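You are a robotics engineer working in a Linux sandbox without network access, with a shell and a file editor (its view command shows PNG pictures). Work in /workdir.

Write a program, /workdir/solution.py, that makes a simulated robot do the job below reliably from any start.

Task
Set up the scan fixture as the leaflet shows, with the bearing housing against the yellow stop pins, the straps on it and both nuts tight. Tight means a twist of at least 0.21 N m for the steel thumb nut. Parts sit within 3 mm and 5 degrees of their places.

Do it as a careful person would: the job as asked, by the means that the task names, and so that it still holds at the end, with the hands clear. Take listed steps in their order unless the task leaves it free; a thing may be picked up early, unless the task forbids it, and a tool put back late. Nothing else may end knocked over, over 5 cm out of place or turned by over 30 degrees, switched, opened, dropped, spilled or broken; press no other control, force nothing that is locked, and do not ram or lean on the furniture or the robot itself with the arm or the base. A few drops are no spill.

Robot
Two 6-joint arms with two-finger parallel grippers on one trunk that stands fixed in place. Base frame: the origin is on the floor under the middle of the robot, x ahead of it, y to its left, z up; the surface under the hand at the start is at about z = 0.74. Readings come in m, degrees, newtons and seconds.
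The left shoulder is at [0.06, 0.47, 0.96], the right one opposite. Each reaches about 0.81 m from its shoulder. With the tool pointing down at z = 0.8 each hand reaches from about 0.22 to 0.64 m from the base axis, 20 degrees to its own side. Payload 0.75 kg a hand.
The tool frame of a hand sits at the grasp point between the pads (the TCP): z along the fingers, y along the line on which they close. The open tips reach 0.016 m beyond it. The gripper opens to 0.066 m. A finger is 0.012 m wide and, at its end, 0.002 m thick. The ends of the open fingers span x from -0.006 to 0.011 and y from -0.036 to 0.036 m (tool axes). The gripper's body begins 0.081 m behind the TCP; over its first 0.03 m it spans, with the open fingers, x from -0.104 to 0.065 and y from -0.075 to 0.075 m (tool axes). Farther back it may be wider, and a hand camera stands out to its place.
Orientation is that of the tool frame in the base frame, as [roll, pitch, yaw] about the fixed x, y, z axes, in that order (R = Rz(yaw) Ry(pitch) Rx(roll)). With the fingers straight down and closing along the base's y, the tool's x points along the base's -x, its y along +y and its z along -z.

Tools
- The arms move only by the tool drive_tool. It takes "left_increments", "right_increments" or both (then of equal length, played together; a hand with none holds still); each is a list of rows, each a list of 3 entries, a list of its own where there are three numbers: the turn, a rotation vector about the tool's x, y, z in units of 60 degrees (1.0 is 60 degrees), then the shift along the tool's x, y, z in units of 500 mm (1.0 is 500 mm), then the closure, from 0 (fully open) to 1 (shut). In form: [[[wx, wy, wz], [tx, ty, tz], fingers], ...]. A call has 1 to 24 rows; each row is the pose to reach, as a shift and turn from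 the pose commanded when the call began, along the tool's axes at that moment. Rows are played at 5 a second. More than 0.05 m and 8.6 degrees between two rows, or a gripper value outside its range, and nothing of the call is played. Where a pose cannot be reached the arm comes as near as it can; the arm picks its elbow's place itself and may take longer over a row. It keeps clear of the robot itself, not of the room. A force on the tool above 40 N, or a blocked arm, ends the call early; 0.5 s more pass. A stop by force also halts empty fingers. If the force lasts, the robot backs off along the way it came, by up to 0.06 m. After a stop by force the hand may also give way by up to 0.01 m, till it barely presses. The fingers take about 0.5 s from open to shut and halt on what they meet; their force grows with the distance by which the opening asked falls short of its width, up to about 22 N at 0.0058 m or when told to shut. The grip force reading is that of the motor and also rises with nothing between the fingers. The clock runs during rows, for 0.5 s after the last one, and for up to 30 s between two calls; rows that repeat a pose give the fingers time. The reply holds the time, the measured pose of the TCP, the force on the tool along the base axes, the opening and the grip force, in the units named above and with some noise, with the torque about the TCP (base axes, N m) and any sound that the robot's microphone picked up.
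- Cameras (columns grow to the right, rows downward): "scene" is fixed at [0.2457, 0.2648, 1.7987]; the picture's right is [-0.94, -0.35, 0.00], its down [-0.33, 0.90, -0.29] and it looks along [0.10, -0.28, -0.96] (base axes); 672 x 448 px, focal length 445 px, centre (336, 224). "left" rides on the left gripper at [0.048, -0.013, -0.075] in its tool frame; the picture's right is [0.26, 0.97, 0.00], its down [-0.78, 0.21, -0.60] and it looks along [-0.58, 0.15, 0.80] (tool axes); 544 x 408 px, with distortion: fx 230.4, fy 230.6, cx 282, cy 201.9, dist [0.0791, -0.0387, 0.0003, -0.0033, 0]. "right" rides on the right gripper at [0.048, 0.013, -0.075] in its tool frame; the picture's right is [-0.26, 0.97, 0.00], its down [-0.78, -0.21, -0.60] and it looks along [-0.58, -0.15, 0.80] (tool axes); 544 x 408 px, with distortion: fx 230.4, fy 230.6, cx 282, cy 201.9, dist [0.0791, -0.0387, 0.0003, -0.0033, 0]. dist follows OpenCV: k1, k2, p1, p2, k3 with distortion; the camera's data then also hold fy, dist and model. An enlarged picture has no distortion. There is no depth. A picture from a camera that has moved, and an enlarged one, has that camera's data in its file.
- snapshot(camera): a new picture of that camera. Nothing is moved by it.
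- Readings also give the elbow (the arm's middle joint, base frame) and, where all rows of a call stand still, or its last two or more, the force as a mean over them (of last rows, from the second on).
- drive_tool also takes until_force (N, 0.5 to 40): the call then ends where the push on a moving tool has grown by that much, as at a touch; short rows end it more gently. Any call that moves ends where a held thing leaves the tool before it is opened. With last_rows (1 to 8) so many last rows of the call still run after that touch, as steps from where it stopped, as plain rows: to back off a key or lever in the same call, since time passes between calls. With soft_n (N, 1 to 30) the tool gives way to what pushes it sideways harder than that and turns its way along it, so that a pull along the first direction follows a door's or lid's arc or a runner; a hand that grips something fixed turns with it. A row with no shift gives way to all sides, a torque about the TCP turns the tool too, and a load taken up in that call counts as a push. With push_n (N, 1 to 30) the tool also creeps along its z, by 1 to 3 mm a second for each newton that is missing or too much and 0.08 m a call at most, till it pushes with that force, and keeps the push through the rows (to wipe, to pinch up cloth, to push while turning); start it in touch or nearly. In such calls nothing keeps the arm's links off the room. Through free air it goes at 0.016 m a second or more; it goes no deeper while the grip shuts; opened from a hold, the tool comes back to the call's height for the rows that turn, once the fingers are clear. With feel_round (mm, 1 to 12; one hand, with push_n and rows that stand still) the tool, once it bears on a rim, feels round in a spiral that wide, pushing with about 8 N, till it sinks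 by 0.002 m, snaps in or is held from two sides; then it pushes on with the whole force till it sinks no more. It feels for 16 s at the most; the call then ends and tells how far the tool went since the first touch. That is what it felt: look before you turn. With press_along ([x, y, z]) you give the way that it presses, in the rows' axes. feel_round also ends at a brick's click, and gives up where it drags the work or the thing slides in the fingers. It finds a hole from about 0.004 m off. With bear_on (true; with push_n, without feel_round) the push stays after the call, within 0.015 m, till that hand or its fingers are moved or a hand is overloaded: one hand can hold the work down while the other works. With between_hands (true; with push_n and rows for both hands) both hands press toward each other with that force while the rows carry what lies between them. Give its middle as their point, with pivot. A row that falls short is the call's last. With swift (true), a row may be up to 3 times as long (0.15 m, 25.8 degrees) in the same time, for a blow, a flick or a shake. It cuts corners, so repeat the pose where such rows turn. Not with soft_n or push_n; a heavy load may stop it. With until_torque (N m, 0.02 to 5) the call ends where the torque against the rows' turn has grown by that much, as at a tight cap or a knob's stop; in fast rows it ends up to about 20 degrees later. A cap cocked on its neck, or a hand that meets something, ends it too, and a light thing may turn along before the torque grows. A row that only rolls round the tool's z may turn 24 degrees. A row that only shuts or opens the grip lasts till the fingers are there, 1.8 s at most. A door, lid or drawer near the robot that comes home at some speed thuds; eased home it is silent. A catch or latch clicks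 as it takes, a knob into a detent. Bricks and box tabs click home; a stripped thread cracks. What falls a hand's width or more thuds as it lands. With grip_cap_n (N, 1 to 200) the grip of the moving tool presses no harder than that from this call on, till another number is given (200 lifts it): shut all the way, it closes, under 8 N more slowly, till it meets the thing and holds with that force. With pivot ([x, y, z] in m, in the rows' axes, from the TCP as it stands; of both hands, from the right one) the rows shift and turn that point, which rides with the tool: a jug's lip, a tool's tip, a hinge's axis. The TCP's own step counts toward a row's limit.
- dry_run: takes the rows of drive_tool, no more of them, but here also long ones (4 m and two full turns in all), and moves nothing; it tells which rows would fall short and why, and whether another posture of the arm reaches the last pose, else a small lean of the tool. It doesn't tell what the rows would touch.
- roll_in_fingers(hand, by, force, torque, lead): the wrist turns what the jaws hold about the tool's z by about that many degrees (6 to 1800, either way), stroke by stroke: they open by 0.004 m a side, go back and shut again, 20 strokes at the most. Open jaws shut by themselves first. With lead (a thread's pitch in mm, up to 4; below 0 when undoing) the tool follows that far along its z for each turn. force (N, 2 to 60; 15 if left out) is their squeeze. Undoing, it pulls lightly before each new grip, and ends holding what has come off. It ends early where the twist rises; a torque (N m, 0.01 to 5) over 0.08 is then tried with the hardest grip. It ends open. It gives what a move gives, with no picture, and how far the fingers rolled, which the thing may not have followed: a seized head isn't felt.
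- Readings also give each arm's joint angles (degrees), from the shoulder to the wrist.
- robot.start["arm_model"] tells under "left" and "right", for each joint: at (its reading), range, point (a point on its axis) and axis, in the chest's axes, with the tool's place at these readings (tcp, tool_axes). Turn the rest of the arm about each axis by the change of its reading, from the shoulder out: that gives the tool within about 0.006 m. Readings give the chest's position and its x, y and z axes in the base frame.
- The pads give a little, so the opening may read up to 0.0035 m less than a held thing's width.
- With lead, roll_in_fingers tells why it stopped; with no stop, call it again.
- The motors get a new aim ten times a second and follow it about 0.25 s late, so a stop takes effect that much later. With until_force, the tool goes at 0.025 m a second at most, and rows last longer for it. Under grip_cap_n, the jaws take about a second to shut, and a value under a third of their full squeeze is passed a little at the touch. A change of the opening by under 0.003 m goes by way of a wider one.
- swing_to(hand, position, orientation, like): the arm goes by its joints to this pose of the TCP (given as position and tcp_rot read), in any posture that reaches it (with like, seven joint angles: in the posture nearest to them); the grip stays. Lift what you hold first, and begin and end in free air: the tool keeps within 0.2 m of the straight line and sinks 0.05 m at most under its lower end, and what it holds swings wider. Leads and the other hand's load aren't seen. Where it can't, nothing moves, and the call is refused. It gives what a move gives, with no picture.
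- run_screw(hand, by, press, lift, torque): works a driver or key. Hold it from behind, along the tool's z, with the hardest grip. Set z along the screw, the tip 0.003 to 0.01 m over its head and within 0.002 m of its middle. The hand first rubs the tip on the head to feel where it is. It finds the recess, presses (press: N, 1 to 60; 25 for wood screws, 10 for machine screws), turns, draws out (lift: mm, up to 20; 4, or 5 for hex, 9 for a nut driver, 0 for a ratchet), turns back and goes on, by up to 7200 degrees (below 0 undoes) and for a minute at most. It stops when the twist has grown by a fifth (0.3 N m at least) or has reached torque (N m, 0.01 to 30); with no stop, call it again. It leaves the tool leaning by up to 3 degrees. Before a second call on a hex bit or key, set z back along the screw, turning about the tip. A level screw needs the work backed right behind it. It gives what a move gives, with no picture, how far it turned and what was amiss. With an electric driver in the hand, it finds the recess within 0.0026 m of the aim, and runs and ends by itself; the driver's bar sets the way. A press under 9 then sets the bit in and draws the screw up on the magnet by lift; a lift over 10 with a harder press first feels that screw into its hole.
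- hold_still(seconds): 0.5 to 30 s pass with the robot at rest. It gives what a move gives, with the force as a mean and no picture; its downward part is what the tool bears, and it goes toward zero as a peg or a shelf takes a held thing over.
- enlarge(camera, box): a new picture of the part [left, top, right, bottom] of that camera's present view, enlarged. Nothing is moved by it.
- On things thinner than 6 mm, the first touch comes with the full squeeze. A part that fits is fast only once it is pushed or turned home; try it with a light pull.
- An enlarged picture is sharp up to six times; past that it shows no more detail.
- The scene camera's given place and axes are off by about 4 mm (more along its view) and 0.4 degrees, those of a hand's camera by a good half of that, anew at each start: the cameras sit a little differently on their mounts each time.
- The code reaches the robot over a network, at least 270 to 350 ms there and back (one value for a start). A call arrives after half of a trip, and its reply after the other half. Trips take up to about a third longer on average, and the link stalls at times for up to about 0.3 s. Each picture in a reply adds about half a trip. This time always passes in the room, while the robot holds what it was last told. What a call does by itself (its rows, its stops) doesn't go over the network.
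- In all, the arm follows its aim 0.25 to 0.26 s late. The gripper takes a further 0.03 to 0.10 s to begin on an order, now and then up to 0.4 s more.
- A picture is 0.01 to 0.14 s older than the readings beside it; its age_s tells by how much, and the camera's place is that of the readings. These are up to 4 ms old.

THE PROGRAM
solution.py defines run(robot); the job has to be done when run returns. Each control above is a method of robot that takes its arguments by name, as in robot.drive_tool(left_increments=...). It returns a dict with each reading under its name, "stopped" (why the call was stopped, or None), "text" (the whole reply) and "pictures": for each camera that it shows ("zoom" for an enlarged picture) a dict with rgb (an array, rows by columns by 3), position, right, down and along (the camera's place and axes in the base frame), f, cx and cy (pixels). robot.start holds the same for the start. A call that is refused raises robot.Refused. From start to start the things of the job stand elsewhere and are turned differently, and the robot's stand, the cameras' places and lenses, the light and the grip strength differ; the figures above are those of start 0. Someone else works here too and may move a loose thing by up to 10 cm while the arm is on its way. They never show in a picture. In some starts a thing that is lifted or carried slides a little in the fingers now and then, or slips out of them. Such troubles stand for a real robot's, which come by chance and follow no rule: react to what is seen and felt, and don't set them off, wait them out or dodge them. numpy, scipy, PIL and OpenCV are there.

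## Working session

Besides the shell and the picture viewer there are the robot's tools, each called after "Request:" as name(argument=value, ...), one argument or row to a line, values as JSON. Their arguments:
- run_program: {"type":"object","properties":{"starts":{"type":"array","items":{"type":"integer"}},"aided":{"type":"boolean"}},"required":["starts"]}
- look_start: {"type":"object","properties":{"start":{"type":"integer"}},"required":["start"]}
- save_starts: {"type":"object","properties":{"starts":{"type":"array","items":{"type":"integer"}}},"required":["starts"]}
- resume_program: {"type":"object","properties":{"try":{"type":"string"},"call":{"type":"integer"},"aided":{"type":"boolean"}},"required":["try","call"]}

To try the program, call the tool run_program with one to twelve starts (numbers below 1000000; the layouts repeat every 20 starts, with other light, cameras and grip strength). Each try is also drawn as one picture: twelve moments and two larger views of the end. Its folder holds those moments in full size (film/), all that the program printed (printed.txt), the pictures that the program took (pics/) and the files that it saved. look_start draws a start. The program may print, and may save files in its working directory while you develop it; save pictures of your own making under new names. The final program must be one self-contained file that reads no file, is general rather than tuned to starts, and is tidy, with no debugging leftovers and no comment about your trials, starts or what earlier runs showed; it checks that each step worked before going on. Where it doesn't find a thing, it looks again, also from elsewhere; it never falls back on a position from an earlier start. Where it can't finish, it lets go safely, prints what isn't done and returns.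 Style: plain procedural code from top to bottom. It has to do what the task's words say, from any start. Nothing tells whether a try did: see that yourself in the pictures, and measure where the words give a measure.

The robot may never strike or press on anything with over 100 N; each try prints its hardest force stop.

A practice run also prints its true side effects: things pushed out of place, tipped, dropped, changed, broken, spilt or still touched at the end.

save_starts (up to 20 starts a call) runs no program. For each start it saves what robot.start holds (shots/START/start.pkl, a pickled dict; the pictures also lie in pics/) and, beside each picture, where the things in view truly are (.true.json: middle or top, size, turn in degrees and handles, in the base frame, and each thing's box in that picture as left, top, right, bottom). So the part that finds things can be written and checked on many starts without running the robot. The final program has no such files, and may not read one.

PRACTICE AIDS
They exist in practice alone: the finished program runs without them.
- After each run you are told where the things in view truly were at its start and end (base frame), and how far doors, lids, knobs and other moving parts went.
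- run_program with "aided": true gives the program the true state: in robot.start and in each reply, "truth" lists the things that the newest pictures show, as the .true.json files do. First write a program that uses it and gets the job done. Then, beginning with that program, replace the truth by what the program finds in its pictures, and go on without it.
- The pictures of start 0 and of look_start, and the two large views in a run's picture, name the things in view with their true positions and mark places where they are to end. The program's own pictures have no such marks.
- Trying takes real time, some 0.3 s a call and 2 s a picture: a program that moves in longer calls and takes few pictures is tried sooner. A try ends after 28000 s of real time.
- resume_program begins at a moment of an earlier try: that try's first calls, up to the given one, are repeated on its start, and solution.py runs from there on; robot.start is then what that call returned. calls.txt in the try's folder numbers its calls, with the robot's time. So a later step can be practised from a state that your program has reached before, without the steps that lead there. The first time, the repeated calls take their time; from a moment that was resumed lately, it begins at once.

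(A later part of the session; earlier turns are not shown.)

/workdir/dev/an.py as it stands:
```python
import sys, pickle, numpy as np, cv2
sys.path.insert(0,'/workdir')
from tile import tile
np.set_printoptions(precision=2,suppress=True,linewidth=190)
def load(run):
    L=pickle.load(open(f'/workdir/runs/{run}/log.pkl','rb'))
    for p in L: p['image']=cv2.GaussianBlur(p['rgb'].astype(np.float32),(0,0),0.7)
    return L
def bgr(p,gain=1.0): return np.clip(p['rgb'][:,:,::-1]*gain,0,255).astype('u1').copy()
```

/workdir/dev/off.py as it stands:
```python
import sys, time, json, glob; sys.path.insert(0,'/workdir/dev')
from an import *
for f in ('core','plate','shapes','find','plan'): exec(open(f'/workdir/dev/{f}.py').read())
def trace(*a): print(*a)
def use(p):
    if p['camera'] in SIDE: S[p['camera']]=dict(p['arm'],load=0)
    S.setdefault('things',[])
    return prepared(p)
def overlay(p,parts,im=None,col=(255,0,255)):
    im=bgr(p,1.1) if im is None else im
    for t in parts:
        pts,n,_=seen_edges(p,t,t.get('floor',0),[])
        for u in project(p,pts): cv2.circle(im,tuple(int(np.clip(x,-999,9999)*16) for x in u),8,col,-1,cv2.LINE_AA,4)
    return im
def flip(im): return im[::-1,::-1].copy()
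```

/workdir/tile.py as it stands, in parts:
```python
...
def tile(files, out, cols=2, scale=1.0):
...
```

Request:
run_program(
  starts=[0,1,2],
  aided=true,
)

```text
start 0: the program ran to its end; ended at 335 s after 176 calls; force stops 0; side effects: none; picture: runs/010_start0/film.png
truly, at the start (base frame, m): red standoff middle [0.439, 0.291, 0.769], turned -114.0 degrees; rest button middle [0.393, 0.311, 0.762], turned -114.0 degrees; yellow stop pin middle [0.441, -0.216, 0.781], turned -106.0 degrees; red standoff middle [0.42, 0.247, 0.769], turned -114.0 degrees; rest button middle [0.374, 0.267, 0.762], turned -114.0 degrees; yellow stop pin middle [0.427, -0.262, 0.781], turned -106.0 degrees; red standoff middle [0.401, 0.203, 0.769], turned -114.0 degrees; rest button middle [0.355, 0.223, 0.762], turned -114.0 degrees; yellow stop pin middle [0.414, -0.308, 0.781], turned -106.0 degrees; white target post middle [0.393, -0.202, 0.774], turned -106.0 degrees; white target post middle [0.379, -0.248, 0.774], turned -106.0 degrees; white target post middle [0.366, -0.294, 0.774], turned -106.0 degrees; white target post middle [0.352, -0.341, 0.774], turned -106.0 degrees; bearing housing middle [0.596, 0.294, 0.76], turned -69.0 degrees; clamp sleeve middle [0.542, -0.215, 0.762], turned -106.0 degrees; green clamp strap middle [0.617, -0.207, 0.745], turned -98.0 degrees
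truly, at the end (base frame, m): red standoff middle [0.518, 0.041, 0.763], turned -101.0 degrees; rest button middle [0.517, 0.041, 0.783], turned -153.0 degrees; yellow stop pin middle [0.441, -0.216, 0.781], turned -106.0 degrees; red standoff middle [0.518, -0.04, 0.763], turned -169.0 degrees; rest button middle [0.518, -0.04, 0.783], turned -169.0 degrees; yellow stop pin middle [0.427, -0.262, 0.781], turned -106.0 degrees; red standoff middle [0.598, 0.0, 0.763], turned -128.0 degrees; rest button middle [0.598, 0.0, 0.783], turned -135.0 degrees; yellow stop pin middle [0.414, -0.308, 0.781], turned -106.0 degrees; white target post middle [0.393, -0.202, 0.774], turned -106.0 degrees; white target post middle [0.379, -0.248, 0.774], turned -106.0 degrees; white target post middle [0.366, -0.294, 0.774], turned -106.0 degrees; white target post middle [0.352, -0.341, 0.774], turned -106.0 degrees; bearing housing middle [0.562, 0.004, 0.814], turned -90.0 degrees; clamp sleeve middle [0.542, -0.215, 0.762], turned -106.0 degrees; green clamp strap middle [0.617, -0.207, 0.745], turned -98.0 degrees
d [ 0.22  0.26 -5.62] [-10.6, 11.3, 2.1]
 189.0    pressed [ 1.05 -0.1   0.29] [2.5, -2.2, 5.1]
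 193.0    sits [ 0.03 -0.6   0.62] [-0.05 -0.29  0.  ] 0.98
 199.2 take left button lean 39 moved [ 0.05  0.14 -0.03] 0.99
 202.3    miss [-1.13  1.34 -0.34]
 203.5    shut 14.4 [-1.05  1.68 -0.46]
 210.3 plate left [ 0.03  0.03 -0.07  0.04  0.03  0.06]
 210.3    in hand [-0.38  0.9  -0.35] [ 0.02  0.18 -0.  ] 0.7
 213.3    miss [ 1.16  0.09 -0.33]
 214.7    miss [ 1.02  0.73 -0.16]
 218.5    fed [-0.19  0.63 -8.09] [-5.9, 4.1, 0.4]
 220.3    pressed [ 1.58 -0.8   0.79] [-3.4, 3.0, 3.8]
 224.6    sits [ 0.43 -0.23  0.57] [-0.09 -0.19  0.  ] 1.0
 229.5 take left button lean 30 moved [-0.24  0.47 -0.04] 0.92
 232.7    miss [-1.98 -0.96 -0.59]
 234.1    miss [0.08 0.76 0.06]
 235.4    shut 14.8 [0.18 0.79 0.14]
 242.3 plate left [ 0.23 -0.13  0.18  0.05  0.09 -0.03]
 242.3    in hand [-0.01  0.54 -0.3 ] [ 0.02 -0.3  -0.  ] 0.67
 245.3    miss [ 0.92 -0.38  1.56]
 246.8    miss [-0.38 -0.45 -0.24]
 249.4    fed [ 0.54  0.12 -8.36] [6.9, -7.0, 0.2]
 251.2    pressed [ 1.77 -1.61  0.71] [-0.8, 1.6, 2.4]
 255.2    sits [ 0.21 -0.26  0.29] [-0.07 -0.08  0.  ] 0.95
 260.2 take left button lean 15 moved [-0.16  0.68 -0.01] 0.99
 263.4    miss [-1.04 -0.17 -0.13]
 264.6    shut 14.5 [-1.38  0.35 -0.36]
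 271.3 plate left [ 0.06 -0.03 -0.09  0.04 -0.04  0.02]
 271.3    in hand [-0.33  0.03 -0.36] [-0.   -0.04 -0.  ] 0.45
 271.3    in hand [-5.34 -0.75 -8.06] [ -0.   -10.22   0.  ] 0.41
 274.3    miss [-0.3   0.34 -1.33]
 276.9    fed [ 0.25 -0.38 -7.51] [-0.4, 0.0, -0.5]
 279.0    pressed [ 2.76 -2.06  1.24] [0.3, -1.5, 5.1]
 281.2    pressed [ 5.61 -4.48  1.33] [4.6, -4.1, 7.3]
 283.8    pressed [ 7.67 -6.22  1.26] [-6.0, 5.1, 8.3]
 287.9    sits [ 2.8  -3.15  4.42] [-0.02  0.26  0.  ] 0.34
 293.7 take left housing lean 30 moved [-0.33  0.66 -0.07] 0.68
 297.0    miss [-1.62 -0.83 -0.01]
 298.4    miss [-0.08 -1.17  0.73]
 300.2    shut 45.699999999999996 [ 0.3  -0.76  0.73]
 306.5    in hand [ 0.19 -0.43  0.42] [-0.19  0.27  0.  ] 0.73
 308.7    miss [ 2.94  1.83 -7.03]
 310.3    miss [-0.78  0.1   0.3 ]
 313.3    pressed [ 1.36 -2.69  1.82] [9.6, -7.8, 1.0]
 315.6    pressed [ 2.97 -4.29  1.98] [-13.5, 12.5, 0.4]
 318.3    pressed [ 5.49 -6.55  1.98] [-10.3, 9.5, 1.5]
 321.1    pushed [ 6.67 -4.54  3.03] -0.2881184493309929 [-14.8, 12.7, -3.1]
 324.1    pushed [5.02 2.11 1.82] -0.13521068888175974 [-3.3, 4.0, -5.4]
 328.2    sits [4.02 2.69 0.78] [ 0.01  0.15 -0.29] 0.75

start 1: the program ran to its end; ended at 440 s after 223 calls; force stops 0; side effects: none; picture: runs/010_start1/film.png
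truly, at the start (base frame, m): red standoff middle [0.495, 0.336, 0.769], turned -107.0 degrees; rest button middle [0.447, 0.351, 0.762], turned -107.0 degrees; yellow stop pin middle [0.531, -0.216, 0.781], turned -104.0 degrees; red standoff middle [0.48, 0.29, 0.769], turned -107.0 degrees; rest button middle [0.433, 0.305, 0.762], turned -107.0 degrees; yellow stop pin middle [0.52, -0.263, 0.781], turned -104.0 degrees; red standoff middle [0.466, 0.244, 0.769], turned -107.0 degrees; rest button middle [0.418, 0.259, 0.762], turned -107.0 degrees; yellow stop pin middle [0.508, -0.309, 0.781], turned -104.0 degrees; white target post middle [0.483, -0.204, 0.774], turned -104.0 degrees; white target post middle [0.471, -0.25, 0.774], turned -104.0 degrees; white target post middle [0.459, -0.297, 0.774], turned -104.0 degrees; white target post middle [0.448, -0.343, 0.774], turned -104.0 degrees; bearing housing middle [0.643, 0.29, 0.76], turned -82.0 degrees; clamp sleeve middle [0.588, -0.215, 0.762], turned -93.0 degrees; green clamp strap middle [0.652, -0.234, 0.745], turned -105.0 degrees
truly, at the end (base frame, m): red standoff middle [0.495, 0.336, 0.769], turned -107.0 degrees; rest button middle [0.447, 0.351, 0.762], turned -107.0 degrees; yellow stop pin middle [0.638, 0.04, 0.776], turned -99.0 degrees; red standoff middle [0.48, 0.29, 0.769], turned -107.0 degrees; rest button middle [0.433, 0.305, 0.762], turned -107.0 degrees; yellow stop pin middle [0.598, 0.08, 0.776], turned -54.0 degrees; red standoff middle [0.466, 0.244, 0.769], turned -107.0 degrees; rest button middle [0.418, 0.259, 0.762], turned -107.0 degrees; yellow stop pin middle [0.638, -0.04, 0.776], turned -61.0 degrees; white target post middle [0.638, -0.12, 0.769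], turned -137.0 degrees; white target post middle [0.478, -0.12, 0.769], turned -93.0 degrees; white target post middle [0.478, 0.12, 0.769], turned -103.0 degrees; white target post middle [0.638, 0.12, 0.769], turned -58.0 degrees; bearing housing middle [0.643, 0.29, 0.76], turned -82.0 degrees; clamp sleeve middle [0.588, -0.215, 0.762], turned -93.0 degrees; green clamp strap middle [0.652, -0.234, 0.745], turned -105.0 degrees
0.05  0.06  0.  ] 0.91
 277.0 take right post lean 6 moved [ 0.08 -0.17 -0.07] 0.93
 280.2    miss [1.37 0.99 1.23]
 281.4    shut 22.5 [1.08 0.88 1.12]
 288.7 plate right [-0.36  0.1  -0.03  0.02 -0.05 -0.02]
 288.7    in hand [ 0.33 -1.04 -0.06] [-0.04  0.04  0.  ] 0.79
 291.7    miss [-0.06 -0.64 -2.41]
 294.1    fed [-0.19 -0.39 -6.61] [-8.3, -9.0, -1.3]
 296.3    pressed [0.78 0.58 0.06] [4.7, 4.6, 6.4]
 300.7    sits [0.3  0.26 0.24] [-0.04 -0.09 -0.  ] 0.91
 310.3 take left post lean 27 moved [0.44 0.73 0.11] 0.9
 313.5    miss [-1.36  0.03 -1.5 ]
 315.2    miss [-0.81 -0.26 -1.26]
 316.4    shut 22.3 [-1.07  0.17 -1.26]
 323.3 plate left [-0.36  0.04  0.2   0.16 -0.07 -0.01]
 323.3    in hand [ 0.6  -1.29 -0.1 ] [ 0.12 -0.56  0.  ] 0.59
 326.4    miss [-0.3  -0.02 -1.06]
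 328.8    fed [ 0.11  0.01 -5.1 ] [0.9, -0.3, 0.0]
 331.2    pressed [ 0.74 -0.42 -0.31] [1.6, -0.9, 3.0]
 335.3    sits [ 0.43 -0.31 -0.  ] [-0.08 -0.04  0.  ] 0.93
 344.6 take right post lean 42 moved [ 1.33 -0.04 -0.06] 0.92
 347.9    miss [-1.35  0.36 -0.07]
 349.1    shut 22.5 [-1.65  0.44 -0.2 ]
 356.9 plate right [-0.12 -0.16  0.26  0.03  0.07  0.01]
 356.9    in hand [ 0.28  0.23 -0.03] [ 0.05 -0.36 -0.  ] 0.76
 360.0    miss [1.13 1.56 1.18]
 361.5    miss [ 1.12 -1.31 -1.9 ]
 365.8    fed [ 0.33  0.74 -6.89] [3.2, 5.2, -1.8]
 368.0    pressed [1.95 1.95 0.59] [2.7, 3.3, 1.7]
 372.1    sits [0.3  0.35 0.14] [-0.03 -0.03 -0.  ] 0.9
 376.9 take right post lean 27 moved [ 0.65 -0.25 -0.09] 0.92
 380.2    miss [-0.16  0.11  1.71]
 381.7    miss [ 0.06 -0.55  0.88]
 382.9    shut 22.3 [ 0.46 -0.74  0.99]
 389.5 plate right [ 0.27  0.25 -0.1  -0.12  0.06 -0.02]
 389.5    in hand [-0.59 -0.88  0.27] [0.02 1.14 0.  ] 0.5
 389.5    in hand [-0.6  -0.88  0.26] [0.01 1.3  0.  ] 0.5
 392.6    miss [-1.24  0.71 -2.86]
 394.1    miss [-0.14  0.63 -0.63]
 396.8    fed [ 0.65  1.12 -5.14] [1.1, 1.0, 2.3]
 399.3    pressed [0.84 1.89 0.04] [-1.2, 0.2, 3.7]
 403.6    sits [-0.04  0.33  0.09] [0.02 0.03 0.  ] 0.95
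 407.7 take right post lean 0 moved [ 0.41 -0.49 -0.06] 0.92
 410.9    miss [-0.39 -0.06 -0.05]
 412.1    shut 22.4 [-0.48 -0.14 -0.05]
 418.5 plate right [ 0.42 -0.58  1.08  0.16  0.33  0.01]
 418.5    in hand [ 0.26 -1.23 -0.18] [ 0.18 -0.01  0.  ] 0.79
 421.6    miss [-1.4  -0.96 -1.12]
 423.1    miss [-0.13  1.26 -0.7 ]
 427.1    fed [ 0.46 -0.2  -4.41] [3.7, 2.7, 1.1]
 429.5    pressed [0.48 0.4  0.18] [-1.8, -1.1, 5.1]
 433.6    sits [0.39 0.19 0.32] [-0.02 -0.03  0.  ] 0.95

start 2: the program ran to its end; ended at 203 s after 109 calls; force stops 0; side effects: none; picture: runs/010_start2/film.png
truly, at the start (base frame, m): red standoff middle [0.408, 0.238, 0.769], turned -105.0 degrees; rest button middle [0.36, 0.251, 0.762], turned -105.0 degrees; yellow stop pin middle [0.395, -0.198, 0.781], turned -72.0 degrees; red standoff middle [0.396, 0.192, 0.769], turned -105.0 degrees; rest button middle [0.348, 0.205, 0.762], turned -105.0 degrees; yellow stop pin middle [0.41, -0.244, 0.781], turned -72.0 degrees; red standoff middle [0.384, 0.146, 0.769], turned -105.0 degrees; rest button middle [0.335, 0.158, 0.762], turned -105.0 degrees; yellow stop pin middle [0.426, -0.289, 0.781], turned -72.0 degrees; white target post middle [0.348, -0.214, 0.774], turned -72.0 degrees; white target post middle [0.363, -0.26, 0.774], turned -72.0 degrees; white target post middle [0.378, -0.305, 0.774], turned -72.0 degrees; white target post middle [0.393, -0.351, 0.774], turned -72.0 degrees; bearing housing middle [0.628, 0.325, 0.76], turned -101.0 degrees; clamp sleeve middle [0.615, -0.2, 0.762], turned -89.0 degrees; green clamp strap middle [0.545, -0.215, 0.745], turned -122.0 degrees
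truly, at the end (base frame, m): red standoff middle [0.408, 0.238, 0.769], turned -105.0 degrees; rest button middle [0.36, 0.251, 0.762], turned -105.0 degrees; yellow stop pin middle [0.395, -0.198, 0.781], turned -72.0 degrees; red standoff middle [0.396, 0.192, 0.769], turned -105.0 degrees; rest button middle [0.348, 0.205, 0.762], turned -105.0 degrees; yellow stop pin middle [0.41, -0.244, 0.781], turned -72.0 degrees; red standoff middle [0.384, 0.146, 0.769], turned -105.0 degrees; rest button middle [0.335, 0.158, 0.762], turned -105.0 degrees; yellow stop pin middle [0.426, -0.289, 0.781], turned -72.0 degrees; white target post middle [0.363, -0.26, 0.774], turned -72.0 degrees; white target post middle [0.378, -0.305, 0.774], turned -72.0 degrees; white target post middle [0.393, -0.351, 0.774], turned -72.0 degrees; bearing housing middle [0.628, 0.325, 0.76], turned -101.0 degrees; clamp sleeve middle [0.518, -0.1, 0.778], turned -76.0 degrees; green clamp strap middle [0.531, -0.16, 0.756], turned -115.0 degrees; clamp sleeve middle [0.518, 0.1, 0.778], turned -51.0 degrees
found standoff [410.32 237.99 761.  ] 0.72
  34.5 found button [361.92 250.89 761.  ] 0.99
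  40.1 found housing [630.56 324.18 739.95] 0.63
  69.5 found post [ 380.51 -305.26  761.  ] 0.8
  69.5 found post [ 365.3  -259.69  761.  ] 0.68
  69.5 found post [ 395.69 -350.85  760.99] 0.81
  69.5 found pin [ 412.7  -243.77  761.04] 0.92
  69.5 found pin [ 427.97 -289.46  761.03] 0.88
  69.5 found post [ 350.03 -214.14  761.  ] 0.73
  69.5 found pin [ 397.56 -198.33  761.02] 0.91
  69.5 found sleeve [ 557.33 -290.49  740.  ] 0.87
  69.5 found strap [ 557.25 -198.44  739.97] 0.81
  75.7 found sleeve [ 617.72 -200.25  740.02] 0.86
  75.7 found nut [ 711.29 -290.66  740.01] 0.85
  82.1 found strap [ 689.51 -339.88  739.98] 0.84
  82.1 found nut [ 614.87 -349.29  739.97] 0.83
  89.6 take right sleeve lean 0 moved [-1.28 -0.1   0.01] 0.94
  92.7    miss [-0.1  -1.39  0.76]
  93.9    shut 20.2 [-0.41 -0.77  0.78]
 101.2 plate right [-0.34 -0.29 -0.5   0.01 -0.17  0.06]
 101.2    in hand [ 0.09 -1.46 -0.21] [0.01 0.66 0.  ] 0.56
 105.0    pressed [-2.23  0.69 -0.06] [-7.1, -11.3, 2.6]
 109.1    sits [-2.97  0.37 -0.16] [-0.01  0.08 -0.  ] 0.93
 118.7 take left sleeve lean 6 moved [-2.46  0.71  0.04] 0.96
 121.9    miss [-0.85  1.17 -0.56]
 123.1    shut 20.400000000000002 [-0.35  1.67 -0.55]
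 128.4 plate left [ 0.2  -0.11  0.08  0.05  0.03  0.05]
 128.4    in hand [-1.4  -0.77 -0.85] [-0.02  1.37  0.  ] 0.29
 128.4    in hand [ -2.96  -0.87 -10.05] [-0.1   5.22  0.  ] 0.71
 131.2    miss [-1.28 -1.04 -2.33]
 132.6    miss [-0.27 -0.61 -0.2 ]
 135.3    fed [-0.57 -0.14 -4.49] [-0.6, -0.6, 0.4]
 140.1    pressed [ 0.27 -0.84 -0.15] [-2.8, 1.6, 2.3]
 144.4    sits [ 0.23 -0.16  0.34] [-0.04 -0.03  0.  ] 0.92
 153.4 take right sleeve lean 12 moved [-0.47 -0.08 -0.  ] 0.93
 156.7    miss [ 0.38 -0.6  -0.62]
 158.0    shut 20.6 [-0.83 -1.05 -0.53]
 163.2 plate right [ 0.26  0.4   0.06 -0.01  0.02 -0.01]
 163.2    in hand [-1.3  -1.55 -0.54] [0.03 1.02 0.  ] 0.74
 166.4    miss [-0.86 -1.08 -0.23]
 167.8    miss [ 0.48 -1.13  0.76]
 171.9    fed [ 0.48  0.61 -7.43] [0.2, -0.9, -0.3]
 176.5    pressed [ 1.01  0.35 -0.5 ] [-3.6, -3.5, 6.2]
 180.5    sits [0.15 0.24 0.53] [ 0.02  0.07 -0.  ] 0.94
 186.8 take right strap lean 0 moved [-0.57 -0.   -0.06] 0.86
 189.9    miss [0.71 0.38 0.46]
 191.2    shut 22.8 [0.66 0.48 0.38]
 195.8 stopped right stopped in row 10 (right hand): the held thing left the tool; the commanded pose is now the measured one
 202.1 TROUBLE lost the strap
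```

```bash
cd /workdir
cat > /tmp/a.py <<'E'
exec(open('/workdir/dev/off.py').read())
ims=[]
for s in (0,1,2):
    L=load(f'010_start{s}')
    H=[(i,p) for i,p in enumerate(L) if p.get('held') and p.get('dist') is None]
    print(s,[(i,round(p['t']),p['tag']) for i,p in H])
    for i,p in (H[::-1][:4] if s!=1 else H[:2]+H[-2:]):
        use(p); t=p['things'][p['held'][0]]; im=overlay(p,[t]); m=np.isnan(p['edges'][...,0]); im[m&~(cv2.erode(m.astype('u1'),np.ones((3,3)))>0)]=(0,255,255); ims.append(flip(im))
tile(ims,'/tmp/t.png',4,0.7)
E
python /tmp/a.py; tail -12 runs/010_start2/calls.txt | cut -c1-200; ls runs/010_start2/film
```

```text
0 [(28, 103, 'standoff'), (29, 119, 'standoff'), (33, 147, 'standoff'), (37, 178, 'standoff'), (41, 210, 'button'), (45, 242, 'button'), (49, 271, 'button'), (52, 306, 'housing')]
1 [(28, 95, 'pin'), (32, 135, 'pin'), (36, 175, 'pin'), (40, 208, 'pin'), (44, 244, 'pin'), (45, 257, 'pin'), (49, 289, 'post'), (53, 323, 'post'), (57, 357, 'post'), (61, 390, 'post'), (65, 418, 'post')]
2 [(31, 101, 'sleeve'), (35, 128, 'sleeve'), (39, 163, 'sleeve')]
98 180.8 s enlarge
99 183.5 s drive_tool
100 186.8 s drive_tool
101 187.1 s enlarge
102 189.9 s drive_tool
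103 191.2 s drive_tool
104 193.0 s drive_tool
105 195.8 s drive_tool
106 197.2 s drive_tool
107 198.2 s swing_to
108 202.1 s drive_tool
109 202.4 s snapshot
00_0s.png
01_17s.png
02_31s.png
03_50s.png
04_63s.png
05_82s.png
06_96s.png
07_114s.png
08_128s.png
09_153s.png
10_172s.png
11_203s.png
```

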